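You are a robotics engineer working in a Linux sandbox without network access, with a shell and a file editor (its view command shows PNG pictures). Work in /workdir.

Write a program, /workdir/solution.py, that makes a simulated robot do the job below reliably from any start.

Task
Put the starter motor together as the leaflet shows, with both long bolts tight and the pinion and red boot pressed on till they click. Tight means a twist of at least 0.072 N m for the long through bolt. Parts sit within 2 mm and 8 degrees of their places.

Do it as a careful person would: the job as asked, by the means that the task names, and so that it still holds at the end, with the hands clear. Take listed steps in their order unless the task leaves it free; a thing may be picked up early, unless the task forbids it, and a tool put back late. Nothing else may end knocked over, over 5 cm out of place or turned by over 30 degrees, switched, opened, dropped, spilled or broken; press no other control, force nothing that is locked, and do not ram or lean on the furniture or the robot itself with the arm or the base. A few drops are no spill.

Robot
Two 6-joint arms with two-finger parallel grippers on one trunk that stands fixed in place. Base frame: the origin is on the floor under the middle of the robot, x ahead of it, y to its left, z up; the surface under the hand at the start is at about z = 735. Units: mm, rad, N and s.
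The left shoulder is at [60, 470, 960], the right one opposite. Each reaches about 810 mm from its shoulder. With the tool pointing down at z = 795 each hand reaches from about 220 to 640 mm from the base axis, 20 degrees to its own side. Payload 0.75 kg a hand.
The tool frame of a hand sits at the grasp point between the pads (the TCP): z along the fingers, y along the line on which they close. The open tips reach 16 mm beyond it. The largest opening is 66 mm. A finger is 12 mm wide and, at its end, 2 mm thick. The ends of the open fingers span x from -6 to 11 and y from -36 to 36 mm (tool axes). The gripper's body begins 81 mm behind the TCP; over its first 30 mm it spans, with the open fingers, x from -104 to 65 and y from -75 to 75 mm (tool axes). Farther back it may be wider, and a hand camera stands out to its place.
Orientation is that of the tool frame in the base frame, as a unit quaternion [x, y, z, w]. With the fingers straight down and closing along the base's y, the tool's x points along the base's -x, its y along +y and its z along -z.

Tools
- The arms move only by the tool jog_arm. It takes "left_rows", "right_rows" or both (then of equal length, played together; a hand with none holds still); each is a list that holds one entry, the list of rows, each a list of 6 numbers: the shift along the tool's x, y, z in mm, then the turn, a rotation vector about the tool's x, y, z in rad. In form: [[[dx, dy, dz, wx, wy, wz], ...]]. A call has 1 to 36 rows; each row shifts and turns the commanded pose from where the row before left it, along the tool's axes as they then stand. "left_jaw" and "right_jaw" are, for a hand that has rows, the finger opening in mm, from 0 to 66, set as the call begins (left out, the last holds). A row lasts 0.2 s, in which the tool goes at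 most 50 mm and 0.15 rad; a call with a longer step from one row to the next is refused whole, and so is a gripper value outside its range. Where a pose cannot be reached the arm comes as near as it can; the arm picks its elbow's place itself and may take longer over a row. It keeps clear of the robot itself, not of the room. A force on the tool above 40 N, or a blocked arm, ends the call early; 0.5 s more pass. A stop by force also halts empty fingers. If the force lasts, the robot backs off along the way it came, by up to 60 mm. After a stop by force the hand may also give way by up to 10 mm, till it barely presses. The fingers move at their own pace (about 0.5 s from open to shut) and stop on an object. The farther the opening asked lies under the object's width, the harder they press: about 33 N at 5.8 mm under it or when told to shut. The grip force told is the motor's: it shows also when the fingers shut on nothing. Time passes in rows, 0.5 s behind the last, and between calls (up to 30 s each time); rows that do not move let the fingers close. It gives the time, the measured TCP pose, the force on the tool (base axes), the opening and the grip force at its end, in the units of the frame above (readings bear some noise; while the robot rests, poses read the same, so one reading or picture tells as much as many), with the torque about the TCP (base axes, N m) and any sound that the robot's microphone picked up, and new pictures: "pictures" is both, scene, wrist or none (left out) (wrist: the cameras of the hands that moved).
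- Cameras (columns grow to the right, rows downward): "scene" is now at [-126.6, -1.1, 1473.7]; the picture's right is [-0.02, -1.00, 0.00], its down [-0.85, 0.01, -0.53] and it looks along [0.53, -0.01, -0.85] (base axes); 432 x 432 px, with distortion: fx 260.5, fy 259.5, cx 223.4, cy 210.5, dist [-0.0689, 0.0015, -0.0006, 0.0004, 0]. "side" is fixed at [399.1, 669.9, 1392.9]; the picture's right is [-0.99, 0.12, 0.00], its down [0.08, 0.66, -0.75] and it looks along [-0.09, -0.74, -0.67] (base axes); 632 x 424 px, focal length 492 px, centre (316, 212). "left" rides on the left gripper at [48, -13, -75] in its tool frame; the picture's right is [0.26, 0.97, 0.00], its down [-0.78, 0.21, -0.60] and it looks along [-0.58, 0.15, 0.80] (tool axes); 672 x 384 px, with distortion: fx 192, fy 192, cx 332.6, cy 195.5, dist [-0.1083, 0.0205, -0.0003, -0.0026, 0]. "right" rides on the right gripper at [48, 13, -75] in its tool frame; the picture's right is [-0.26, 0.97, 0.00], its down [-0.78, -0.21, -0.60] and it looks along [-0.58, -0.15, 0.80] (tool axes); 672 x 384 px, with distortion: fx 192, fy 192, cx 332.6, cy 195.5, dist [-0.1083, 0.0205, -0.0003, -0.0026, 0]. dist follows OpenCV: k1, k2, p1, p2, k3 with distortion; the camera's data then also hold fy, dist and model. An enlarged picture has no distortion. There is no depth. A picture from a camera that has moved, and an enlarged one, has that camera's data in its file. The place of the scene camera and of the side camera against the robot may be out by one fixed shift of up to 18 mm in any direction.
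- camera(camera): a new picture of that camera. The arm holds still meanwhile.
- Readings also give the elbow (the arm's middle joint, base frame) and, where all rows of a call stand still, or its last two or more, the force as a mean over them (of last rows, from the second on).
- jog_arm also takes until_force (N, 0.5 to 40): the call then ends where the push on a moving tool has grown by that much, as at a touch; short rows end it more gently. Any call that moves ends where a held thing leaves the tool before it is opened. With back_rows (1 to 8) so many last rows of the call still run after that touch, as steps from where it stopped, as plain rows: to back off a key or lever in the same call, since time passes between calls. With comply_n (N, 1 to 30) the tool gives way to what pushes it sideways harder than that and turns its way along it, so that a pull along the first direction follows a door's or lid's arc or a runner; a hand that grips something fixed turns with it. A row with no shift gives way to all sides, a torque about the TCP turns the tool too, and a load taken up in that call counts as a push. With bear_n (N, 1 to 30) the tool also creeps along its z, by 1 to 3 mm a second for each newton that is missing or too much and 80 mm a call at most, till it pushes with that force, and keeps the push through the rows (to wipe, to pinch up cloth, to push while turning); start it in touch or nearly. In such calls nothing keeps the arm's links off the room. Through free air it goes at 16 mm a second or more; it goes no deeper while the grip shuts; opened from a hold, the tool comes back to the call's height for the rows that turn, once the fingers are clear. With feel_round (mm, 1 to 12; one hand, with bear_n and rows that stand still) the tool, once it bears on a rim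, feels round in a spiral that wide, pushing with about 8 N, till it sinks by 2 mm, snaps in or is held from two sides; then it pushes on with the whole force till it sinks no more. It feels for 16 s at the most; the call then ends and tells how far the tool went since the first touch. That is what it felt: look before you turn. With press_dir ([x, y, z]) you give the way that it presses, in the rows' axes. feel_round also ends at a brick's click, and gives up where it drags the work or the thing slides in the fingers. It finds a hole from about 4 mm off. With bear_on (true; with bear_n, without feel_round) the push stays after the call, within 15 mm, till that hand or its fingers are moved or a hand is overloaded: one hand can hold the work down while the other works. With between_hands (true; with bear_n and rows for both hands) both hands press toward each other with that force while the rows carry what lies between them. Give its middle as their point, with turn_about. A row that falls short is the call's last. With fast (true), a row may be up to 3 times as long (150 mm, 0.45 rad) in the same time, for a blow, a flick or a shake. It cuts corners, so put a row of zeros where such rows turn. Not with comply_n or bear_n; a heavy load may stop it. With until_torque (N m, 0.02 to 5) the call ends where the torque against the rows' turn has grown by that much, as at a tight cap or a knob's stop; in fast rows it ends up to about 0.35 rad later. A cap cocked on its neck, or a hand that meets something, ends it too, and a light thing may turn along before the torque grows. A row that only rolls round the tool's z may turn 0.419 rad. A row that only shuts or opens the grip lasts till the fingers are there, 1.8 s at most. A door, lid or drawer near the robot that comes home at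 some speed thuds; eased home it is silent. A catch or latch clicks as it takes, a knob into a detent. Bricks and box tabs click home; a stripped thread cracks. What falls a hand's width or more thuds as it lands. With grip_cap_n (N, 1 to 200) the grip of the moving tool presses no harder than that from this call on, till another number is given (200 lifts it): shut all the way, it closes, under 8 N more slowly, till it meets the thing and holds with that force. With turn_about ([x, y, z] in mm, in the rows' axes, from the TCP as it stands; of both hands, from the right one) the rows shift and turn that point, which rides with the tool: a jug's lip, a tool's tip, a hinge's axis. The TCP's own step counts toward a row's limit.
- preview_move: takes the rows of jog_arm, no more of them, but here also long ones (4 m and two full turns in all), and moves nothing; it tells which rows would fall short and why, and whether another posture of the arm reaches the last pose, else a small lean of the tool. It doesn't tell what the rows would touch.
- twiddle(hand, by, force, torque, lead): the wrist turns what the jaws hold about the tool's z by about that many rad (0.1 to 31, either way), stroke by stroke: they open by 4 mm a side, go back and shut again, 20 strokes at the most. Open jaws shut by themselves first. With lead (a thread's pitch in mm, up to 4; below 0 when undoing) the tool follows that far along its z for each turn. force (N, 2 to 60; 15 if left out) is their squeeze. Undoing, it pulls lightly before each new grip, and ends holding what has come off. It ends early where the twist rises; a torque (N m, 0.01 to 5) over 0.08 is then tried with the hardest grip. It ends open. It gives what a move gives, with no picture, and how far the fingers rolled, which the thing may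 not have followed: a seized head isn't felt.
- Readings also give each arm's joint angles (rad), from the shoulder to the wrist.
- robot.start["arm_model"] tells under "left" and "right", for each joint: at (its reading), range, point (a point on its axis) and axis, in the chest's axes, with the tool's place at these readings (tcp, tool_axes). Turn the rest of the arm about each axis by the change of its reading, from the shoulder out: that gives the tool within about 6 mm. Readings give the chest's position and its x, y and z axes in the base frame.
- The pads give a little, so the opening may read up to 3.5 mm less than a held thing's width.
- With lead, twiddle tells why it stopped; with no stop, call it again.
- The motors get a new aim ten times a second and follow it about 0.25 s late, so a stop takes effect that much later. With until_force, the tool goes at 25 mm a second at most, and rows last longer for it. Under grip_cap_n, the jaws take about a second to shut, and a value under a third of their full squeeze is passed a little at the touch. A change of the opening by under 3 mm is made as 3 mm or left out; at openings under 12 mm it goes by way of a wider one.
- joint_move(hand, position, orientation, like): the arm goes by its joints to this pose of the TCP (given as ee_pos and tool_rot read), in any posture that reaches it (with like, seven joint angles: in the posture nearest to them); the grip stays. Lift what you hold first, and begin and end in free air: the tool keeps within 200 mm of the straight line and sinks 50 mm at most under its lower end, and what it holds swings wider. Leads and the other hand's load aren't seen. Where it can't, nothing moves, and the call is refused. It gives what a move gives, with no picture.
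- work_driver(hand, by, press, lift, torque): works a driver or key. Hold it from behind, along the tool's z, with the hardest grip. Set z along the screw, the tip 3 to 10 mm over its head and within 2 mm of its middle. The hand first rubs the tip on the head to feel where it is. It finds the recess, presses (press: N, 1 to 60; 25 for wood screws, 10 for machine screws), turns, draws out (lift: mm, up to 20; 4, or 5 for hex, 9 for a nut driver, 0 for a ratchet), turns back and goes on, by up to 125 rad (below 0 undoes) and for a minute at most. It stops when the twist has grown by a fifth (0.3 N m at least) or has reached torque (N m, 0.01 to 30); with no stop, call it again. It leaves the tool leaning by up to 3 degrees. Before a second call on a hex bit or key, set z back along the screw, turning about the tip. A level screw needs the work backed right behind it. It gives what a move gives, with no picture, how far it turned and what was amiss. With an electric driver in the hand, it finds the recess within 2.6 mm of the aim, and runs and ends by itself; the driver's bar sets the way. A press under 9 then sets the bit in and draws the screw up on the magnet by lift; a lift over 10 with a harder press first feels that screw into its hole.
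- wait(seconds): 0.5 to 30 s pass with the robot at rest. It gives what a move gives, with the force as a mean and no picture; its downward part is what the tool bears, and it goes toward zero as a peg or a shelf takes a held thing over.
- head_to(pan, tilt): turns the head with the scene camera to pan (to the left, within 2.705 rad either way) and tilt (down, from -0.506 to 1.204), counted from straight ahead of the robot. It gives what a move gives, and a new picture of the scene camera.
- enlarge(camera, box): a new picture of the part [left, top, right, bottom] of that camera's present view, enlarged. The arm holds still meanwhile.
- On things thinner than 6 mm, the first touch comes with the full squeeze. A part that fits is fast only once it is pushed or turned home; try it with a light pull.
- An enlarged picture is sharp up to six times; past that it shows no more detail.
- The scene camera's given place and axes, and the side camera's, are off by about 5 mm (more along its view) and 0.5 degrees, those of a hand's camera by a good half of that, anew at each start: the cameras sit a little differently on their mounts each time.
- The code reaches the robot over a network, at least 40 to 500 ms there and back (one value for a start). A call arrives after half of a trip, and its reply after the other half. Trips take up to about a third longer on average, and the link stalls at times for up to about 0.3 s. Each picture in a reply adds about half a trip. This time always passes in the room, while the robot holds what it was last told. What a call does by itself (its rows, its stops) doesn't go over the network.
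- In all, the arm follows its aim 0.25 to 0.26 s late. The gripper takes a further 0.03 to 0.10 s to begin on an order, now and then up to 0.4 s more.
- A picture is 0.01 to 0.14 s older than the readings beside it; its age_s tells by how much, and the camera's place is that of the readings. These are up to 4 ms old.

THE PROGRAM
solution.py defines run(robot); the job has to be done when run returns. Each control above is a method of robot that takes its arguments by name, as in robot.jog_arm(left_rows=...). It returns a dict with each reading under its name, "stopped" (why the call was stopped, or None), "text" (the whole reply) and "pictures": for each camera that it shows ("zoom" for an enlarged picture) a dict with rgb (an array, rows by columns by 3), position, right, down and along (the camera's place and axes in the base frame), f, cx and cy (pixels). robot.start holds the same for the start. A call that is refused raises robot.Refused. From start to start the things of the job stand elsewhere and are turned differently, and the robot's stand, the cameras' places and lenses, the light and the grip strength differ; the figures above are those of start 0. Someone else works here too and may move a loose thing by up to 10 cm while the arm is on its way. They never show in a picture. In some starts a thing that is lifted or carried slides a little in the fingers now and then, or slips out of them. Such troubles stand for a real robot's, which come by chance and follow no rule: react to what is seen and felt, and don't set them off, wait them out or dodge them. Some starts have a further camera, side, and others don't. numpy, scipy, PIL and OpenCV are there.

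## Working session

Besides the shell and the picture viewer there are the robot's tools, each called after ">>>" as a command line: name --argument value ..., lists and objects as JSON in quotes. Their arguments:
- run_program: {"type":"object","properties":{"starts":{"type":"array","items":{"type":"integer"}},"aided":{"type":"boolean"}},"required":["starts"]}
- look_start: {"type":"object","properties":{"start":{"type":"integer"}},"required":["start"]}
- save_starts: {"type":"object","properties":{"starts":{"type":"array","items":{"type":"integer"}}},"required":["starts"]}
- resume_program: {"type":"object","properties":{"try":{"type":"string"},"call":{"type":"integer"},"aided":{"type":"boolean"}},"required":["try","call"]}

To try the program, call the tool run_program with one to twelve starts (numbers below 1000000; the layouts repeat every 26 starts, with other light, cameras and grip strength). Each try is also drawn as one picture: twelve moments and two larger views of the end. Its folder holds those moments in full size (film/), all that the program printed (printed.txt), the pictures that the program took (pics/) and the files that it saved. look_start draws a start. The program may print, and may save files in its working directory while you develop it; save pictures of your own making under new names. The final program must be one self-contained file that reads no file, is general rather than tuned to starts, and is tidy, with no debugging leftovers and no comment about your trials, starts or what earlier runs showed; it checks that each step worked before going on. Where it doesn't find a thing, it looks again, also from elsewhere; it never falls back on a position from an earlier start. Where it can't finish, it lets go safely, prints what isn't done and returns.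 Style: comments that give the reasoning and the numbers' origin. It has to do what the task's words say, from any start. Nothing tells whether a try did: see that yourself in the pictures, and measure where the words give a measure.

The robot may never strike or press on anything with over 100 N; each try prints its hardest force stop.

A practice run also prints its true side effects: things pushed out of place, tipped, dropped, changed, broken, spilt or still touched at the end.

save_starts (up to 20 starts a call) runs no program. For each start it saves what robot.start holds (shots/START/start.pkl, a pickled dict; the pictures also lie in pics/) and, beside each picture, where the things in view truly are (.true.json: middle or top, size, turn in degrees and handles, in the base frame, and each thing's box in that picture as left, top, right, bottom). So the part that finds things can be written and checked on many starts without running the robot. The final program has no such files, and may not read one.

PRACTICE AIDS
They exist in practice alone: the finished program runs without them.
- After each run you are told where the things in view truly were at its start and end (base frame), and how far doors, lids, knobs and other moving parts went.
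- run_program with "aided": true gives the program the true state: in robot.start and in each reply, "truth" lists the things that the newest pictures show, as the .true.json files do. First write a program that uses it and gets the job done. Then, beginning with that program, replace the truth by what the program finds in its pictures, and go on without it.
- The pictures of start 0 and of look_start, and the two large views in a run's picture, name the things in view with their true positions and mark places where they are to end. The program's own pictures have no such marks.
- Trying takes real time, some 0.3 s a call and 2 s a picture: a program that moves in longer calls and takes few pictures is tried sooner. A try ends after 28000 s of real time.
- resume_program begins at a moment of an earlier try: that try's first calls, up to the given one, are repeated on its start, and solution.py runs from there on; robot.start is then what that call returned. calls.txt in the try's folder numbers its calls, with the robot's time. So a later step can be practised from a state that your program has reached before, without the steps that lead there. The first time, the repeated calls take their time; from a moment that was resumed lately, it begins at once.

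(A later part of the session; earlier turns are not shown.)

```bash
cd /workdir; cat src/j_plan*; cat src/n_job*
```

```text
# ---------------------------------------------------------------------------
# Choosing a grasp that suits both where a part lies and where it has to go
# ---------------------------------------------------------------------------

LEANS = 0, 6, 12, 18, 24, 30, 36, 42, 45, 48, 51, 54, 57, 66, 78, 90, 102, 114, 123, 129, 135, 141
RELEASE = 5.0  # by how much the fingers open to let go
EXTRA_MOVE = 12  # what it costs to put a part down and take it again
# A flat part on the bare board is just thick enough for fingertips that the board stops short.
# So it is planned for as if it lay this much higher (the shim: as on its posts), and never as lower.
STOPPED_SHORT = {SHIM: 8, RING: 2.5, BOLT: 1.5}


class Grasp(NamedTuple):
    T: np.ndarray  # the tool in the part's frame
    point: np.ndarray  # between the fingertips, in the part's frame
    width: float
    lean: float  # of the fingers from the part's axis, in degrees
    slack: float = 5.0  # the room that each open finger has

    @property
    def opening(self):
        return min(self.width + 2 * self.slack, 66)

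    def holds(self, width):
        """Whether this opening is what the fingers read on the part: the pads give by up to 3.5 mm."""
        return max(self.width - 5, 0.8) < width < self.width + 2

    def cant(self, degrees):
        """Tips the part's far side up, about the place where it is held."""
        return pose(self.point, rot(unit(np.cross(Z, self.point)) * degrees * DEG)) @ pose(-self.point)

    def makeshifts(self):
        """For a tight corner: less open, and a little shallower or to one side."""
        return [self._replace(T=self.T @ pose(shift), slack=2.5)
                for shift in ((0, 0, 0), (0, 0, -1.5), (-3, 0, -0.5), (3, 0, -0.5))]


class Plan(NamedTuple):
    cost: float
    arm: Arm
    grasp: Grasp
    target: np.ndarray  # the part's pose where it is put down


@functools.lru_cache(maxsize=None)
def grasps(kind, grips=None):
    """The fingers lean only about the line on which they close, so that their faces stay flat on the part."""
    found = []
    for point, width, direction in grips or kind.grips:
        if direction in (None, ENDS):
            turns = np.arange(0, 360, 4 if direction is ENDS else 15) * DEG
        else:
            turns = direction + np.array([0, math.pi])
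        for lean in (90,) if direction is ENDS else LEANS:
            for side, turn in itertools.product((-1, 1) if lean else (1,), turns):
                axes = hand_axes(0, 0, side * 90 * DEG) if direction is ENDS else hand_axes(0, side * lean * DEG)
                axes = rot(Z * (turn - 90 * DEG)) @ axes
                # A leaning fingertip has one corner low: it goes that much higher, and a little past the middle.
                tip = point + Z * math.sin(2 * min(lean, 90) * DEG) + axes[:, 2] * [1, 1, 0] * min(3.0, 0.12 * width)
                T = pose(tip, axes) @ pose((-TIP_MIDDLE, 0, -TIP))
                if min(hull.distance(apply(inv(T), kind.cloud)).min() for hull in PALM) > 5:
                    found.append(Grasp(T, np.array(point, float), width, lean))
    return found


def look_alikes(kind, T):
    """The poses that count as T."""
    count = kind.fold if kind.fold in (1, 2) else 24
    return [T @ spin(2 * math.pi * k / count) for k in range(count)]


def nearest_alike(kind, T, wanted):
    """Of the poses that count as T, the one that is turned most nearly as `wanted`."""
    turn = heading(inv(T) @ wanted)
    return T @ spin(turn - wrap(turn, 2 * math.pi / kind.fold) if kind.fold in (1, 2) else turn)


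def approach(T):
    """The way nearest to straight up on which a part stays between the fingers of a tool at T."""
    return unit(Z - T[:3, 1] * T[2, 1])


def leeway(room, T, opening, cloud):
    """The room that the hand has on its way down to T, beyond the least it needs: the
    fingertips are placed to about 1 mm, and the palm swings a good deal more."""
    least = FAR
    for height in (0, 14, 35):
        P = pose(approach(T) * height) @ T
        least = min(least, room.clearance(P, fingers(opening), cloud) - 0.8, room.clearance(P, PALM, cloud) - 5)
        if least < 0:
            break
    return least


class Planner:
    """Plans for one part, while all else stays where it is."""

    def __init__(self, room, arms, part):
        self.room, self.arms, self.part, self.kind = room, arms, part, part.kind
        self.cloud, self.known = room.cloud([part]), {}

    def leeway(self, T, opening):
        key = (T.round(1) + 0).tobytes(), opening
            self.known[key] = leeway(self.room, T, opening, self.cloud)

    def move(self, source, targets, rise=0.0, most_lean=180, cant=0):
        """The easiest way to take the part from source to one of the targets, coming
        down from `rise` above it; None if no one grasp will do."""
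        points = apply(source, self.kind.outline)
        if np.ptp(points[:, 2]) < 10:
            source = up(max(self.room.floor(points).min() + STOPPED_SHORT.get(self.kind, 0) - points[:, 2].min(), 0)) @ source
        choices = [g for g in grasps(self.kind) if g.lean <= most_lean]
        picks = source @ np.array([g.T for g in choices])
        places = np.array(targets)[:, None] @ np.array([g.cant(cant) @ g.T for g in choices])
        # The more a hand leans, the less of the part its fingers cover.
        tilts = [np.arccos(np.clip(-T[..., 2, 2], -1, 1)) for T in (picks, places)]
        leaning = sum(np.where(tilt < MOST_TILT, (tilt / (28 * DEG)) ** 2, np.inf) for tilt in tilts)
        costs = np.array([arm.strain(picks) + arm.strain(up(30) @ picks) + self.part.distrust(arm, picks)
                          + 1.5 * arm.strain(places) + 0.5 * arm.strain(up(rise) @ places) + self.part.distrust(arm, places)
                          + leaning for arm in self.arms])
        if self.kind is SHIM:
            # Fingers that close aslant to the board would grip the corners of its posts instead.
            costs += 100 * (picks[:, :3, 1] @ self.room.board[:3, :2]).prod(1) ** 2
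        elif self.kind is BOLT:
            # Fingers that close toward the motor's axis keep it from swinging that way, and the camera sees its foot.
            costs += 5 * self.room.camera_side(places) ** 2
        elif self.kind is BOOT:
            costs += 5 * np.minimum(self.room.camera_side(places), 0) ** 2
        best = None
        for index in np.argsort(costs, axis=None):
            a, t, g = np.unravel_index(index, costs.shape)
            cost, grasp = costs[a, t, g], choices[g]
            if not np.isfinite(cost) or (best and cost > best.cost):
                break
            if -6 < self.leeway(picks[g], grasp.opening) < 0:
                cost, grasp = cost + 6, max(grasp.makeshifts(), key=lambda m: min(self.leeway(source @ m.T, m.opening), 1))
            spare = [self.leeway(source @ grasp.T, grasp.opening)]
            if spare[0] >= 0:
                spare.append(self.leeway(targets[t] @ grasp.cant(cant) @ grasp.T, min(grasp.width + RELEASE, 66)))
                # The soft boot sits least exactly in the fingers, so it wants more room where it is put.
                cost += (max(0, 3 - spare[0]) + max(0, (6 if self.kind is BOOT else 3) - spare[1])) / 2
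                cost += sum(max(0, 20 - off_platform(T)) / 5 for T in (picks[g], places[t, g]))
                if spare[1] >= 0 and (best is None or cost < best.cost):
                    best = Plan(cost, self.arms[a], grasp, targets[t])
        return best

    def free_spots(self, near):
        """Places on the board, the best first: with room for a leaning hand, in easy reach, and near this place."""
        grid = apply(self.room.board, [(x, y, 0) for x in range(-100, 121, 20) for y in range(-260, 261, 20)])
        cloud = self.cloud[::7]
        space = np.array([(np.linalg.norm((cloud - p)[:, :2], axis=1) - 0.6 * (cloud[:, 2] - BOARD_Z)).min() for p in grid])
        reach = np.min([np.linalg.norm((grid - arm.shoulder)[:, :2], axis=1) for arm in self.arms], axis=0)
        # The motor will grow tall, and hands will work all round it.
        space = np.minimum(space, np.linalg.norm((grid - self.room.bracket.centre)[:, :2], axis=1) - 90)
        space = np.min([space, *(wall.distance(grid) - 30 for wall in self.room.walls)], axis=0)
        cost = np.maximum(50 + self.kind.radius - space, 0) / 8 + np.maximum(reach - 480, 0) / 30 + np.maximum(340 - reach, 0) / 8
        return grid[np.argsort(cost + np.linalg.norm(grid - near, axis=1) / 100)]

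    def set_down(self, source, spot, turns):
        kind = self.kind
        return self.move(source, [pose(spot - Z * apply(R, kind.outline - kind.middle)[:, 2].min()) @ R @ pose(-kind.middle)
                                  for R in turns])

    def detour(self, near, *wish):
        """A first move to a free spot near a place, from which the part can be taken to its
        seat, or failing that be stood up. wish: the arguments of `move` from the targets on."""
        kind, best, spots = self.kind, None, []
        lying = [[R @ spin(k * 90 * DEG) for k in range(4)] for R in rest_poses(kind)[::3] if abs(R[2, 2]) < 0.5]
        # A long thing is not stood on its end.
        standing = [look_alikes(kind, R) for R in standing_poses(kind)[::2] if kind.height < 2.5 * kind.radius]
        for spot in self.free_spots(near):
            if any(np.linalg.norm(spot - other) < 70 for other in spots):
                continue
            spots.append(spot)
            for turns in standing + lying:
                first = self.set_down(self.part.T, spot, turns)
                if not first or (best and first.cost > best.cost):
                    continue
                second, further = self.move(first.target, *wish), 0
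                if not second and standing and first.target[2, 2] < 0.5:
                    second, further = self.set_down(first.target, spot, standing[0]), 2 * EXTRA_MOVE
                if second and (not best or first.cost + second.cost + further < best.cost):
                    best = first._replace(cost=first.cost + second.cost + further)
            if (best and best.cost < 12 * len(spots)) or len(spots) == 6:
                break
        return best

    def nip(self):
        """For a part that no proper grasp reaches: an arm, the opening, a tool pose with the
        part between the fingers, and one over a free spot nearer the robot; or None."""
        centre, cloud, opening = self.part.centre, self.room.cloud(), min(2 * self.kind.size + 12, 66)

        def over(place, yaw, tilt):
            return pose(place, hand_axes(yaw * DEG, tilt * DEG)) @ pose((-TIP_MIDDLE, 0, -TIP))

        turns = list(itertools.product(range(0, 360, 6), range(0, 58, 3)))
        poses = np.array([over(centre, *turn) for turn in turns])
        costs = np.array([arm.strain(poses) + arm.strain(up(30) @ poses) for arm in self.arms]).ravel()
        for index in np.argsort(costs)[:np.isfinite(costs).sum()]:
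            arm, (yaw, tilt) = self.arms[index // len(turns)], turns[index % len(turns)]
            if leeway(self.room, over(centre, yaw, tilt), opening, cloud) < 1.5:
                continue
            for length, aside in itertools.product((60, 35), (0, 30, -30, 60, -60)):
                spot = centre - rot(Z * aside * DEG) @ X * length
                spot[2] += np.diff(self.room.floor(np.array([centre, spot])))[0] + 1
                # The hand rights itself on the way, or its wrist would come straight.
                end = over(spot, yaw, max(tilt - length / 5, 0))
                if np.isfinite(arm.strain(end)) and self.leeway(end, opening) > 1.5 \
                        and np.linalg.norm((self.cloud - spot)[:, :2], axis=1).min() > self.kind.size + 8:
                    return arm, opening, over(centre, yaw, tilt), end
        return None


# ---------------------------------------------------------------------------
# Turning the bolts with the fingers
# ---------------------------------------------------------------------------

EAR_TOP = 75.0  # the height of the cover's ears, on which the bolts' heads come down
BOLT_SEAT = EAR_TOP - 69.8  # the height of a bolt's foot then
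HEAD_ROOM = 16  # the opening with which the fingers pass round a head, clear of the cover's boss
OVER_HEAD = 7  # the rise that takes the fingertips off a head
LEAD = 0.8 / (2 * math.pi)  # of an M5 thread, mm per rad
WOUND_BACK = -2.8  # rad; the wrist rolls by 3.05 either way


class Stroke(NamedTuple):
    off_axis: float  # how far from the wrist's axis the head is held
    height: float  # of the fingertips over the ear
    angle: float
    pace: float  # rad a row
    push: float  # N; without it the motor turns along with the bolt


# The fingertips end 1.5 mm behind the wrist's axis. A head that is held near that axis can be spun a
# long way; one that may slip is held farther in, and turned by less than the cross in it repeats.
SPIN = Stroke(1.2, 1.3, -2 * WOUND_BACK, 0.3, 14)
NUDGE = Stroke(2.5, 0.6, 1.05, 0.05, 20)
WRING = Stroke(3, 0.6, 0.72, 0.01, 26)
# The wrist's torque reading is too coarse for a bolt this small, so the twist is told from the turn:
# fingers that squeeze with 33 N slip at about 0.09 N m, and a seated bolt gains 0.076 N m a rad.
# While they slip slowly, it creeps on by some 5 degrees a stroke.
TIGHT, SLIP_PER_N, TWIST_PER_RAD = 0.072, 0.09 / 33, 0.076


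def cross_angle(view, T):
    """How the cross in the head of a bolt at T is turned, within a quarter turn. The eight edges
    on which its slots meet the cone tell the turn; the two circles of the head's top pin its middle."""
    inner, outer = np.array([0.68, 0.68, 71.9]), np.array([2.79, 0.68, 74])
    slots = [rot(Z * k * 90 * DEG) * [1, mirror, 1] for k in range(4) for mirror in (-1, 1)]
    spokes = np.array([rot(Z * k * math.pi / 16) @ X for k in range(32)])
    points = np.vstack([np.linspace(inner, outer, 21)[1::2] @ R.T for R in slots] + [r * spokes + 74 * Z for r in (2.86, 3.63)])
    tangents = np.vstack([[unit(R @ (outer - inner))] * 10 for R in slots] + [np.cross(Z, spokes)] * 2)
    return max(np.arange(0, 90, 1.5) * DEG,
               key=lambda angle: best_shift(view, *edge_pixels(view, T @ spin(angle), points, tangents), 16, 1, 1.0)[1])


class Seat:
    """A hand's place over a bolt: the tool's axes, and where the hand has come to know the ear."""

    def __init__(self, bolt, arm, axes, ear):
        self.bolt, self.arm, self.axes, self.ear, self.squeeze = bolt, arm, axes, ear, 0


class Bolter(Fitter):
    def ear(self, bolt):
        return self.bracket.T @ pose((*bolt.in_motor[:2, 3], EAR_TOP))

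    def sight_ear(self, bolt, views, level=None):
        """Where a bolt's ear is, from the motor's top alone. One view tells
        its height poorly, so that is then given as `level`."""
        top, ear = [p for p in self.fitted if p.kind in (COVER, BOLT)], self.ear(bolt)
        solids = [Placed(solid, inv(ear) @ p.T) for p in top for solid in p.kind.solids]
        ear[2, 3] = level or ear[2, 3]
        fit = fit_edges(solids, ear, views, [2, 2, 0.1 if level else 2, 0.01, 0.01, 0.02], self.room.bodies(top, ear[:3, 3]), 8)
        self.place_motor(fit.T @ inv(self.ear(bolt)) @ self.bracket.T)
        note("ear", BOLT, views[-1], z=bolt.in_motor[2, 3], top=fit.share, change=gap(ear, fit.T))
        return fit.T[:3, 3]

    def track(self, seat):
        """Each grip drags the motor by a millimetre or two."""
        view = self.sight_motor(seat.arm, self.ear(seat.bolt)[:3, 3])
        seat.ear[:2] = self.sight_ear(seat.bolt, [view], seat.ear[2])[:2]

    def reach_over(self, bolt):
        """Bring the arm that stands upright most easily over a bolt, and wind its wrist back;
        on the way it sees the ear from three sides."""
        place = self.ear(bolt)[:3, 3]
        spots = [(arm, tilt, hand_axes(math.atan2(*(place - arm.shoulder)[1::-1]), tilt * DEG))
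                 for arm in self.arms for tilt in range(0, 10, 2)]
        arm, _, axes = min(spots, key=lambda s: min(s[0].strain(pose(place, s[2]) @ up(-TIP)), 1e3) + 10 * s[1])
        self.use(arm)
        self.room.travel(arm, arm.within_reach(up(36) @ pose(place, axes) @ up(-TIP)), jaw=HEAD_ROOM)
        self.sight_motor(arm, place)
        arm.go(arm.within_reach(up(15) @ pose(self.ear(bolt)[:3, 3], axes) @ up(-TIP)))
        views = []
        for angle in (1.4, -0.7, WOUND_BACK):
            arm.roll(angle - arm.rolled)
            views.append(arm.look(ball(self.ear(bolt)[:3, 3], 36)))
        seat = Seat(bolt, arm, axes, self.sight_ear(bolt, views))
        self.track(seat)
        return seat

    def take_head(self, seat, stroke):
        # While the head stands high, the fingertips keep away from the cover, whose rim they could catch.
        arm, height = seat.arm, max(stroke.height, seat.bolt.in_motor[2, 3] - BOLT_SEAT - 0.6)
        for _ in range(6):
            T = pose(seat.ear, seat.axes)
            T = T @ spin(heading(inv(T) @ arm.tool)) @ pose((-stroke.off_axis, 0, -TIP - height))
            if np.linalg.norm((T - arm.tool)[:2, 3]) > 3:
                # Level with the head, they would push it along.
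                way = arm.line(up(T[2, 3] + OVER_HEAD - arm.tool[2, 3]) @ arm.tool)
                arm.follow(way + arm.line(up(OVER_HEAD) @ T, way[-1]))
            arm.settle(T, Z * TIP, across=0.6, along=0.45, tries=12)
            arm.set_jaw(0, rows=1, grip_cap_n=200)
            note("nip", BOLT, miss=apply(inv(T), apply(arm.tool, Z * TIP)) - Z * TIP, width=arm.width, h=seat.ear[2])
            # The head reads 7.3 to 8.2 mm: a wider grip is on the ear, a narrower one on the head's bevel.
            seat.ear[2] += 0.5 * (arm.width > 9.5) - 0.3 * (arm.width < 7.2)
            if 7 < arm.width <= 9.5:
                seat.squeeze = arm.squeeze
                return
            arm.set_jaw(HEAD_ROOM, rows=1)
            arm.go(up(2) @ T)
            self.track(seat)
        raise Trouble("the fingers miss the bolt's head")

    def turn(self, seat, stroke):
        """One stroke with a fresh grip. Returns how far the fingers turned before they left the head."""
        arm, bolt = seat.arm, seat.bolt
        self.take_head(seat, stroke)
        arm.bear(stroke.push, 2)
        start = arm.rolled
        with contextlib.suppress(Stopped):
            arm.roll(stroke.angle, stroke.pace)
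        rolled = arm.rolled - start
        bolt.in_motor[2, 3] = max(bolt.in_motor[2, 3] - rolled * LEAD, BOLT_SEAT)
        note("stroke", BOLT, twist=stroke.pace, ended=arm.reply["stopped"], turned=rolled, F=arm.force, width=arm.width, y=bolt.in_motor[1, 3])
        arm.bear(0, 2)
        arm.set_jaw(HEAD_ROOM, rows=1)
        # Short strokes go on from where the last one ended, so that they drag the motor round, not away.
        if arm.rolled + max(stroke.angle, NUDGE.angle) > -WOUND_BACK:
            arm.go(up(OVER_HEAD) @ arm.tool)
            arm.roll(WOUND_BACK - arm.rolled)
        self.track(seat)
        return rolled

    def run_down(self, seat):
        """Spin a bolt down to a tenth of a millimetre above its seat, going by the thread's lead."""
        for _ in range(14):
            left = (seat.bolt.in_motor[2, 3] - BOLT_SEAT - 0.1) / LEAD
            if left < NUDGE.angle:
                return
            self.turn(seat, SPIN._replace(angle=left / math.ceil(left / SPIN.angle)))
        raise Trouble("a bolt cannot be spun")

    def draw_on(self, bolt):
        seat = self.reach_over(bolt)
        self.run_down(seat)
        self.room.lift_clear(seat.arm)

    def head_angle(self, seat):
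        """How a bolt is turned in the motor, within a quarter turn."""
        T = pose(seat.bolt.T[:3, 3]) @ spin(heading(self.bracket.T))
        view = seat.arm.look(ball(apply(T, Z * BOLT.height), 8))
        head = match(BOLT.solids, [T], view, 1.5, [1, 1, 0.3, 0.002, 0.002, 0.002], self.surroundings(seat.bolt), start=4)
        angle = cross_angle(view, head.T)
        note("head", BOLT, view, head, angle=angle / DEG, change=gap(T, head.T))
        return angle

    def make_tight(self, bolt):
        """Turn a bolt till the fingers slip on it, and wring it on from there to well over the mark.
        A poor grip slips early, so the bolt has to resist four grips in a row, and all but stand in the last."""
        seat = self.reach_over(bolt)
        self.run_down(seat)
        angle = self.head_angle(seat)
        for _ in range(30):
            stroke = WRING if bolt.crept else NUDGE
            rolled, before, angle = self.turn(seat, stroke), angle, self.head_angle(seat)
            turned = wrap(before - angle - NUDGE.angle / 2, 90 * DEG) + NUDGE.angle / 2
            if rolled > stroke.angle / 2:
                bolt.crept = [] if turned > 0.7 * rolled else bolt.crept + [turned]
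            twist = 0.9 * SLIP_PER_N * seat.squeeze + TWIST_PER_RAD * sum(bolt.crept[1:])
            note("turned", BOLT, by=turned / DEG, twist=twist)
            # Weak fingers gain little by more strokes, and have to make do with a smaller margin.
            margin = 1.4 if len(bolt.crept) < 10 else 1.15
            if len(bolt.crept) >= 4 and turned < 12 * DEG and twist >= margin * TIGHT:
                return self.room.lift_clear(seat.arm)
        raise Trouble("a bolt does not get tight")


# ---------------------------------------------------------------------------
# The whole job
# ---------------------------------------------------------------------------

PATIENCE = 900  # s after which no further attempt at one step is begun
EASY_STRETCH = 570  # mm from shoulder to wrist; beyond it an upright hand comes to rest 2 mm off in height


class Job(Bolter):
    @property
    def clock(self):
        return max(arm.reply["clock"] for arm in self.arms)

    def stretch(self, T):
        """How far an arm has to stretch to turn the farther bolt of a motor at T."""
        wrists = apply(T, [(0, y, EAR_TOP + HAND_LENGTH - TIP) for y in (-EAR, EAR)])
        return max(min(np.linalg.norm(wrist - arm.shoulder) for arm in self.arms) for wrist in wrists)

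    def set_bracket(self):
        """A bracket that stands too far off for that is set up to 40 mm nearer."""
        bracket = self.bracket
        if bracket.in_motor is not None and self.stretch(bracket.T) < EASY_STRETCH:
            return
        bracket.in_motor = None
        self.locate(bracket)
        if self.home is None:
            self.home, cloud = upright(bracket.T), self.room.cloud([bracket])[:, :2]
            spots = [pose(rot(Z * a * DEG) @ X * d) @ self.home for a in range(120, 241, 15) for d in (10, 20, 30, 40)]
            # Hands work within some 85 mm of the motor's axis.
            spot = min(spots, key=lambda T: self.stretch(T) + max(85 - np.linalg.norm(cloud - T[:2, 3], axis=1).min(), 0))
            plan = Planner(self.room, self.arms, bracket).move(bracket.T, [spot])
            if plan:
                note("plan", BRACKET, cost=plan.cost, arm=plan.arm.side, lean=plan.grasp.lean)
                self.pick(bracket, plan)
                self.put_down(spot)
                self.locate(bracket)
        bracket.T, bracket.in_motor = upright(bracket.T), np.eye(4)

    def fit_part(self, step, part):
        nudges = 0
        for _ in range(4):
            if not self.hold and self.on_motor(part.T):
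                if self.inspect(step, part):
                    return
                # A ring that two nudges do not seat is taken up again, like any other part.
                if part.kind is RING and part.T is not None and nudges < 2:
                    self.centre_ring(step, part)
                    nudges += 1
                    continue
            try:
                if not self.hold:
                    self.fetch(part)
            except Missing:
                # It may be in the motor after all: the next attempt looks there first.
                part.T = self.course(step, 0) if part.T is None else part.T
                raise
            self.insert(step)
            self.let_go()
        raise Trouble(f"the {step.kind.name} does not sit in its place")

    def recover(self, trouble, put_back):
        """After a mishap: take the hands up out of the parts, and see what is still held."""
        hold = self.hold
        if hold:
            hold.arm.set_jaw(0)
            if not hold.grasp.holds(hold.arm.width):
                hold.part.T = hold.T if hold.part is not self.bracket and self.on_motor(hold.T) else None
                hold.arm.hold = None
        for arm in self.arms:
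            if arm.tool[2, 3] < BOARD_Z + 150:
                if not arm.hold:
                    arm.set_jaw(min(arm.width + 8, 66), grip_cap_n=200)
                self.room.lift_clear(arm)
        if isinstance(trouble, Lost):
            self.find_motor()
        # Only a grasp that was chosen for a seat in the motor is of further use.
        if self.hold and (put_back or hold.part is self.bracket or not self.on_motor(hold.target)):
            hold.part.mishaps.append((hold.arm, (hold.target @ hold.grasp.T)[:3, :3]))
            T = hold.source
            if hold.part is not self.bracket and self.on_motor(T):
                T = pose(Planner(self.room, self.arms, hold.part).free_spots(T[:3, 3])[0]) @ spin(heading(T))
            try:
                self.put_down(T)
            except Trouble:
                self.let_go()

    def persist(self, action, *arguments):
        """Do it, and after a mishap do it again; at every second one, what is held is put back and taken anew."""
        last, began = None, self.clock
        for attempt in range(7):
            if self.clock > began + PATIENCE:
                break
            try:
                if last:
                    self.recover(last, attempt % 2 == 0)
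                return action(*arguments)
            except Trouble as trouble:
                print(f"Setback: {trouble}.")
                note("trouble", None, why=str(trouble))
                last = trouble
        raise last

    def tighten(self):
        """The first bolt is only run down at first, so that the cover is drawn on evenly.
        Since one bolt may ease the other, the second is tried again at the end."""
        first, second = (p for p in self.fitted if p.kind is BOLT)
        # The bolts have lined the cover up.
        for part in (self.guide(STEPS[9]), first, second):
            y, z = part.in_motor[1:3, 3]
            part.in_motor = pose((0, round(y / EAR) * EAR, z))
        self.persist(self.draw_on, first)
        for bolt in (second, first, second):
            self.persist(self.make_tight, bolt)

    def click_on(self, step, part):
        """Put a part on and press it home. A push that fails may knock it askew or off, so each attempt looks anew."""
        part.in_motor = None
        self.fit_part(step, part)
        if not self.clicked:
            self.press(step, part)

    def carry_out(self, step):
        loose = [p for p in self.room.parts if p.kind is step.kind and p.in_motor is None]
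        part = min(loose, key=lambda p: np.inf if p.T is None else -p.centre[1])
        self.persist(self.click_on if step.kind in PRESS_POINTS else self.fit_part, step, part)

    def tasks(self):
        """The job in the leaflet's order: (what is done, how)."""
        yield "finding the parts", self.get_ready
        yield "setting the end bracket", functools.partial(self.persist, self.set_bracket)
        for step in STEPS:
            if step.kind is PINION:
                yield "tightening the bolts", self.tighten
            yield f"fitting the {step.kind.name}", functools.partial(self.carry_out, step)

    def stand_back(self):
        """Put down what is still held, and take both hands away."""
        for action in (lambda: self.recover(None, True), lambda: self.use(None)):
            try:
                action()
            except Trouble as trouble:
                print(f"The hands may not be clear: {trouble}.")
```

```bash
cd /workdir; cat src/l_hands*; cat src/g_room*
```

```text
# ---------------------------------------------------------------------------
# Taking parts up and putting them down
# ---------------------------------------------------------------------------

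CARRY_MARGIN = 20  # mm round a carried part, which may slide in the fingers on the way
SQUEEZE = {SHIM: 10, BOOT: 5}  # N, for the thin and the soft; all else gets what the gripper has


class Hold:
    """A part in a hand."""

    def __init__(self, plan, part):
        self.arm, self.grasp, self.target, self.part, self.source = plan.arm, plan.grasp, plan.target, part, part.T
        self.in_tool, self.cant = inv(self.arm.tool) @ part.T, np.eye(4)
        self.felt = np.zeros(3)  # how far it has been felt to lie from where it is seen, in the tool's axes
        # The fingers have drawn it to their middle.
        self.in_tool[1, 3] -= apply(self.in_tool, self.grasp.point)[1]

    @property
    def T(self):
        return self.arm.tool @ self.in_tool

    @property
    def hull(self):
        kind = self.part.kind
        ends = [(kind.radius * math.cos(a), kind.radius * math.sin(a), z)
                for a in np.arange(12) * 30 * DEG for z in (0, kind.height)]
        return Hull(apply(self.in_tool, ends), False)

    @property
    def uncanted(self):
        return self.T @ inv(self.cant)

    def tool_for(self, T):
        return T @ self.cant @ inv(self.in_tool)

    def lies_lower(self, by):
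        """A touch has shown that. One camera errs mostly in depth, so it lies that much farther along the line of sight."""
        sight = self.in_tool[:3, 3] - self.arm.mount[:3, 3]
        step = sight * min(by, 2.5) / max(-self.arm.tool[2, :3] @ sight, 0.6 * np.linalg.norm(sight))
        self.felt, self.in_tool = self.felt + step, pose(step) @ self.in_tool


def standoff(T, part):
    """The shift that takes the fingertips of a tool at T back from a part, and clear of its top."""
    tips = apply(T, (TIP_MIDDLE, 0, TIP))
    return approach(T) * (np.clip(apply(part.T, part.kind.outline)[:, 2].max() - tips[2], 0, 25) + 9)


class Handler(Scout):
    def pick(self, part, plan):
        arm, grasp, kind = plan.arm, plan.grasp, part.kind
        self.use(arm)
        T = part.T @ grasp.T
        back = standoff(T, part)
        self.room.travel(arm, pose(back) @ T, margin=12, jaw=grasp.opening)
        # A last look, from almost where the hand will grip, takes out the arm's own errors.
        view = arm.look(self.frame(part, part.T, 6))
        if kind is BOLT and abs(part.T[2, 2]) < 0.5:
            seen = fallen_bolt(part.T, view, self.room, self.surroundings(part), turned_so=True)
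            note("fallen", kind, view, None if seen is None else Fit(seen, 1, 1, None))
        else:
            fit = match(kind.solids, [part.T], view, 5, [3, 3, 3, 0.01, 0.01, 0.05], self.surroundings(part), start=5.5)
            note("pregrasp", kind, view, fit)
            seen = fit.T if fit.share > SEEN else None
        if seen is None:
            raise Trouble(f"the {kind.name} is not where it was")
        part.T = seen if kind.fold else nearest_alike(kind, seen, part.T)
        T, point = part.T @ grasp.T, apply(inv(grasp.T), grasp.point)
        # Beside a shim that has fallen off its posts, the board stops the fingertips on their last 5 mm.
        short = up(5 * (kind is SHIM)) @ T
        arm.go(pose(back / 2) @ T)
        arm.go(short)
        arm.settle(short, point, across=0.8, along=0.5, tries=8)
        if kind is SHIM:
            arm.go(T, free=False)
        note("grasp", kind, miss=apply(arm.tool, point) - apply(T, point))
        arm.set_jaw(0, rows=1, grip_cap_n=SQUEEZE.get(kind, 200))
        arm.set_jaw(0)
        note("shut", kind, width=arm.width)
        if not grasp.holds(arm.width):
            part.mishaps.append((arm, T[:3, :3]))
            raise Trouble(f"the fingers shut to {arm.width:.1f} mm on the {kind.name}")
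        arm.hold, part.T = Hold(plan, part), None
        if kind is BOLT and seen[2, 2] > 0.9:
            # It comes out of a hole along its own axis.
            arm.go(arm.within_reach(pose(seen[:3, 2] * 64) @ arm.tool))
        self.room.lift_clear(arm)
        self.check_hold()

    def check_hold(self):
        """See how the part sits in the fingers; it may have slid since the last look."""
        hold = self.hold
        arm, kind = hold.arm, hold.part.kind
        if not hold.grasp.holds(arm.width):
            raise Trouble(f"the {kind.name} has left the fingers")
        # Between flat fingers it can shift along them and swing about the closing line, but little else.
        axes = np.kron(np.eye(2), arm.tool[:3, :3])
        spread = axes @ np.diag(np.square([2, 0.5, 2, 0.02, 0.05, 0.03])) @ axes.T
        # The rubber boot flattens between them, to 0.5 mm more than they read.
        flattened = (1 - (arm.width + 0.5) / hold.grasp.width) * (kind is BOOT)
        shape = pose(axes=np.eye(3) - flattened * np.outer(hold.in_tool[1, :3], hold.in_tool[1, :3]))
        solids = [Placed(solid, shape @ pose(-hold.grasp.point)) for solid in kind.solids]
        T = arm.tool @ pose(-hold.felt) @ hold.in_tool @ pose(hold.grasp.point)
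        if kind is BOLT:
            # So thin a thing shows nothing of its depth; and if its head slid far that way, it would be gone.
            sight = np.r_[unit(T[:3, 3] - (arm.tool @ arm.mount)[:3, 3]), 0, 0, 0]
            spread = np.linalg.inv(np.linalg.inv(spread) + np.outer(sight, sight) / 0.15 ** 2)
        others = self.room.bodies([hold.part], T[:3, 3])
        view = arm.look(self.frame(hold.part, hold.T, 4))
        fit = match(solids, [T], view, 2.5, spread, others, start=5.5)
        if fit.share < SEEN + 0.04:
            view = arm.look(self.frame(hold.part, hold.T, 12))
            swings = [nudge(T, np.r_[0, 0, 0, axes[:3, 1] * a * DEG]) for a in range(-36, 37, 6)]
            swung = match(solids, swings, view, 11, 4 * spread, others, 4)
            fit = swung if swung.share > max(SEEN, fit.share + 0.05) else fit
        seen = fit.T @ pose(-hold.grasp.point)
        fit = fit._replace(T=seen if kind.fold else nearest_alike(kind, seen, hold.T))
        note("hold", kind, view, fit, change=gap(hold.in_tool, pose(hold.felt) @ inv(view.tool) @ fit.T))
        if fit.share < SEEN - 0.08:
            raise Trouble(f"the {kind.name} is not seen in the fingers")
        hold.in_tool = pose(hold.felt) @ inv(view.tool) @ fit.T

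    def let_go(self):
        """Take the push off, open a little and leave upward."""
        hold, arm = self.hold, self.hold.arm
        arm.follow([arm.q], free=False)
        hold.part.T, arm.hold = hold.T, None
        arm.set_jaw(min(hold.grasp.width + RELEASE, 66), grip_cap_n=200)
        arm.go(pose(standoff(arm.tool, hold.part)) @ arm.tool)
        arm.go(arm.within_reach(up(12) @ arm.tool))
        # Wide open, the fingers hide least from the camera.
        for opening in (66, 50, 36):
            if opening > arm.width and self.room.clearance(arm.tool, fingers(opening), self.room.cloud()) > 4:
                return arm.set_jaw(opening)

    def put_down(self, T):
        hold, hold.cant = self.hold, np.eye(4)
        self.room.travel(hold.arm, hold.tool_for(up(20) @ T), CARRY_MARGIN)
        # Even if it is not seen, it is better set down than let fall.
        with contextlib.suppress(Trouble):
            self.check_hold()
        for height in (6, 1, -3):
            hold.arm.go(hold.tool_for(up(height) @ T), free=height > 3)
        self.let_go()


# ---------------------------------------------------------------------------
# What lies where, and ways for a hand that keep clear of it
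# ---------------------------------------------------------------------------

BENCH_Z = 735.0  # the height given for the work surface; the arms are calibrated to it
BOARD_Z = BENCH_Z + BOARD_THICKNESS
PLATFORM = box(-400, 205, -700, 700, 700, 812, False)  # the robot's own base plate
STRAY = 170.0  # how far off the board a part is looked for: it may lie beside it, and be moved by 100 mm more
FAR = 30.0  # clearances beyond this are not told apart
MOST_TILT = 58 * DEG  # of a hand that grips something; beyond it the hand's body meets the bench


class Part:
    def __init__(self, kind):
        self.kind = kind
        self.T = None  # its pose, as last seen
        self.in_motor = None  # its pose in the bracket's frame, once it is fitted
        self.mishaps = []  # (arm, tool axes) of the grasps and pushes that went wrong
        self.crept = []  # of a bolt: how far it turned in each stroke since the fingers began to slip

    @property
    def body(self):
        return self.kind.solids, self.T

    @property
    def centre(self):
        return apply(self.T, self.kind.middle)

    def distrust(self, arm, T):
        """A cost for tool poses that are turned within 25 degrees of one that has gone wrong with this arm."""
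        return sum(5 * ((T[..., :3, :3] * axes).sum((-1, -2)) > 2.8) for used, axes in self.mishaps if used is arm)


def off_platform(T):
    """How far the body of a hand at T is from the robot's base plate."""
    return PLATFORM.distance(apply(T, np.vstack([hull.corners for hull in PALM]))).min()


class Room:
    def __init__(self):
        self.bracket = Part(BRACKET)
        self.parts = [self.bracket]
        self.board = None
        self.walls = [PLATFORM]
        self.fixture_cloud = surface(FIXTURES, 3.5)
        self.clutter = np.zeros((0, 3))

    def cloud(self, without=()):
        """Points on everything that stands on the bench."""
        clouds = [apply(p.T, p.kind.cloud) for p in self.parts if p.T is not None and p not in without]
        if self.board is not None:
            clouds.append(apply(self.board, self.fixture_cloud))
        return np.vstack([self.clutter] + clouds)

    def bodies(self, without=(), near=None):
        """What can hide something near this point."""
        return [(FIXTURES, self.board)] + [p.body for p in self.parts if p.T is not None and p not in without
                                           and np.linalg.norm((p.centre - near)[:2]) < 90]

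    def floor(self, points):
        """The height of board or bench under each point."""
        local = apply(inv(self.board), points) * [1, 1, 0] - Z
        return np.where(BOARD.distance(local.reshape(-1, 3)) < 0, BOARD_Z, BENCH_Z)

    def admits(self, points):
        """Whether a part can lie at these points: not in the leaflet, which shows the same parts, and not far off the board."""
        off_board = BOARD.distance(apply(inv(self.board), points) * [1, 1, 0]).min()
        return off_board < STRAY and min(wall.distance(points).min() for wall in self.walls) > -5

    def on_rest(self, kind, T):
        foot = apply(inv(self.board), T[:3, 3])
        return T[2, 2] > 0.95 and any(np.abs(foot - rest).max() < 7 and abs(foot[2] - rest[2]) < 3.5
                                      for rest in RESTS.get(kind, ()))

    def lay(self, kind, R, view, pixel):
        """The pose, turned as R, of a thing that rests with its middle on this line of sight."""
        T = pose(view.at_height(pixel, BOARD_Z + kind.size / 2)[0]) @ R @ pose(-kind.middle)
        for _ in range(3):
            points = apply(T, kind.outline)
            middle = apply(T, kind.middle)
            T = pose(view.at_height(pixel, middle[2] - (points[:, 2] - self.floor(points)).min())[0] - middle) @ T
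        return T

    def lies(self, kind, view, pixel):
        """All the ways in which a kind can rest on this line of sight."""
        turns = rest_poses(kind)
        x, y, _ = apply(inv(self.board), view.at_height(pixel, BOARD_Z + kind.size / 2)[0])
        # On the board's edge it may have tipped outward, onto the bench.
        for beyond, outward in ((abs(x) - BOARD_SIZE[0], X * np.sign(x)), (abs(y) - BOARD_SIZE[1], Y * np.sign(y))):
            if abs(beyond) < kind.radius + 8:
                hinge = np.cross(Z, self.board[:3, :3] @ outward)
                turns += [pose(axes=rot(hinge * tilt * DEG)) @ R for tilt in (18, 38) for R in standing_poses(kind)]
        return [self.lay(kind, R, view, pixel) for R in turns]

    def camera_side(self, T):
        """For tool poses beside the motor: 1 if the camera faces it, -1 if it hangs over the motor, which hides the stud."""
        return (T[..., :3, 0] * unit((T[..., :3, 3] - self.bracket.centre) * [1, 1, 0])).sum(-1)

    def headroom(self, points):
        """The least distance of the points from bench, board and walls."""
        least = min(points[:, 2].min() - BENCH_Z, *(wall.distance(points).min() for wall in self.walls))
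        if self.board is not None:
            least = min(least, BOARD.distance(apply(inv(self.board), points)).min())
        return least

    def clearance(self, T, hulls, cloud):
        """The least distance of these solids, carried by the tool at T, from the room and the cloud."""
        least = min(FAR, self.headroom(apply(T, np.vstack([hull.corners for hull in hulls]))))
        local = apply(inv(T), cloud[np.abs(cloud[:, :2] - T[:2, 3]).max(1) < 220])
        for hull in hulls:
            close = local[local[:, 2] < hull.corners[:, 2].max() + least]
            close = close[((close > hull.corners.min(0) - least) & (close < hull.corners.max(0) + least)).all(1)]
            if len(close):
                least = min(least, hull.distance(close).min())
        return least

    def travel(self, arm, T, margin=14.0, jaw=None):
        """Go to T by the lowest way that keeps the margin: up, across and down."""
        # Only the hand's shape is checked, so the forearm has to stay above it.
        if angle_between(T[:3, 2], -Z) > MOST_TILT + 10 * DEG:
            raise Trouble(f"the {arm.side} hand would have to lie too flat")
        hulls = fingers(max(arm.width, jaw or 0)) + PALM + ([arm.hold.hull] if arm.hold else [])
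        cloud = self.cloud()
        if jaw and jaw > arm.width + 2 and self.clearance(arm.tool, fingers(jaw), cloud) < 4:
            self.lift_clear(arm, jaw)
        start = arm.tool
        ends = [self.clearance(P, hulls, cloud) for P in (start, T)]

        def clear(angles, least):
            return all(self.clearance(arm.true_pose(q), hulls, cloud) >= least for q in angles)

        for rise in (0, 15, 30, 50, 75, 100, 130, 170, 220):
            level = min(start[2, 3], T[2, 3]) + rise
            high = [arm.within_reach(up(level - P[2, 3]) @ P) if level > P[2, 3] + 1 else P for P in (start, T)]
            rising = [] if high[0] is start else arm.line(high[0], pace=22)
            across = arm.sweep(rising[-1] if rising else arm.q, arm.solve(high[1]))
            between = [(a + b) / 2 for a, b in zip(across, across[1:])]
            if clear(across + between, min(margin, *(end + rise / 2 - 1 for end in ends))):
                sinking = [] if high[1] is T else arm.line(T, across[-1], pace=22)
                if clear(rising, min(ends[0], margin) - 2) and clear(sinking, min(ends[1], margin) - 2):
                    return arm.follow(rising + across + sinking, jaw=jaw)
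        raise Trouble(f"no clear way for the {arm.side} arm")

    def lift_clear(self, arm, jaw=0):
        """Straight up, till the fingers and what they hold are free of everything, also when opened to `jaw`."""
        hulls, cloud = fingers(max(arm.width, jaw)) + ([arm.hold.hull] if arm.hold else []), self.cloud()
        rise = next((h for h in range(18, 120, 6) if self.clearance(up(h) @ arm.tool, hulls, cloud) > 7), 120)
        arm.go(arm.within_reach(up(rise) @ arm.tool))

    def viewpoints(self, arm, point, distance, yaws, tilts, roll=0.0, margin=20.0):
        """Tool poses that point the fingers at a place from this far off, the easiest first."""
        away = point - arm.shoulder
        poses = np.array([pose(point, hand_axes(math.atan2(away[1], away[0]) + yaw * DEG, tilt * DEG, roll * DEG))
                          @ pose((-12, 0, -TIP - distance)) for yaw in yaws for tilt in tilts])
        cost = arm.strain(poses) + [(yaw - yaws[0]) ** 2 / 900 + (tilt - tilts[0]) ** 2 / 100
                                    for yaw in yaws for tilt in tilts]
        cloud = self.cloud()
        for i in np.argsort(cost):
            if np.isfinite(cost[i]) and self.clearance(poses[i], fingers(66) + PALM, cloud) >= margin:
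                yield cost[i], poses[i]

    def park(self, arm):
        """Off to its own side, out of the other arm's way and the head camera's sight."""
        place = arm.points[SHOULDER] + [260, 40 * np.sign(arm.shoulder[1]), 0]
        if np.linalg.norm(arm.tool[:3, 3] - place) > 40:
            self.travel(arm, pose(place, hand_axes(-0.3 * np.sign(arm.shoulder[1]), 0)), margin=25, jaw=None if arm.hold else 66)
```

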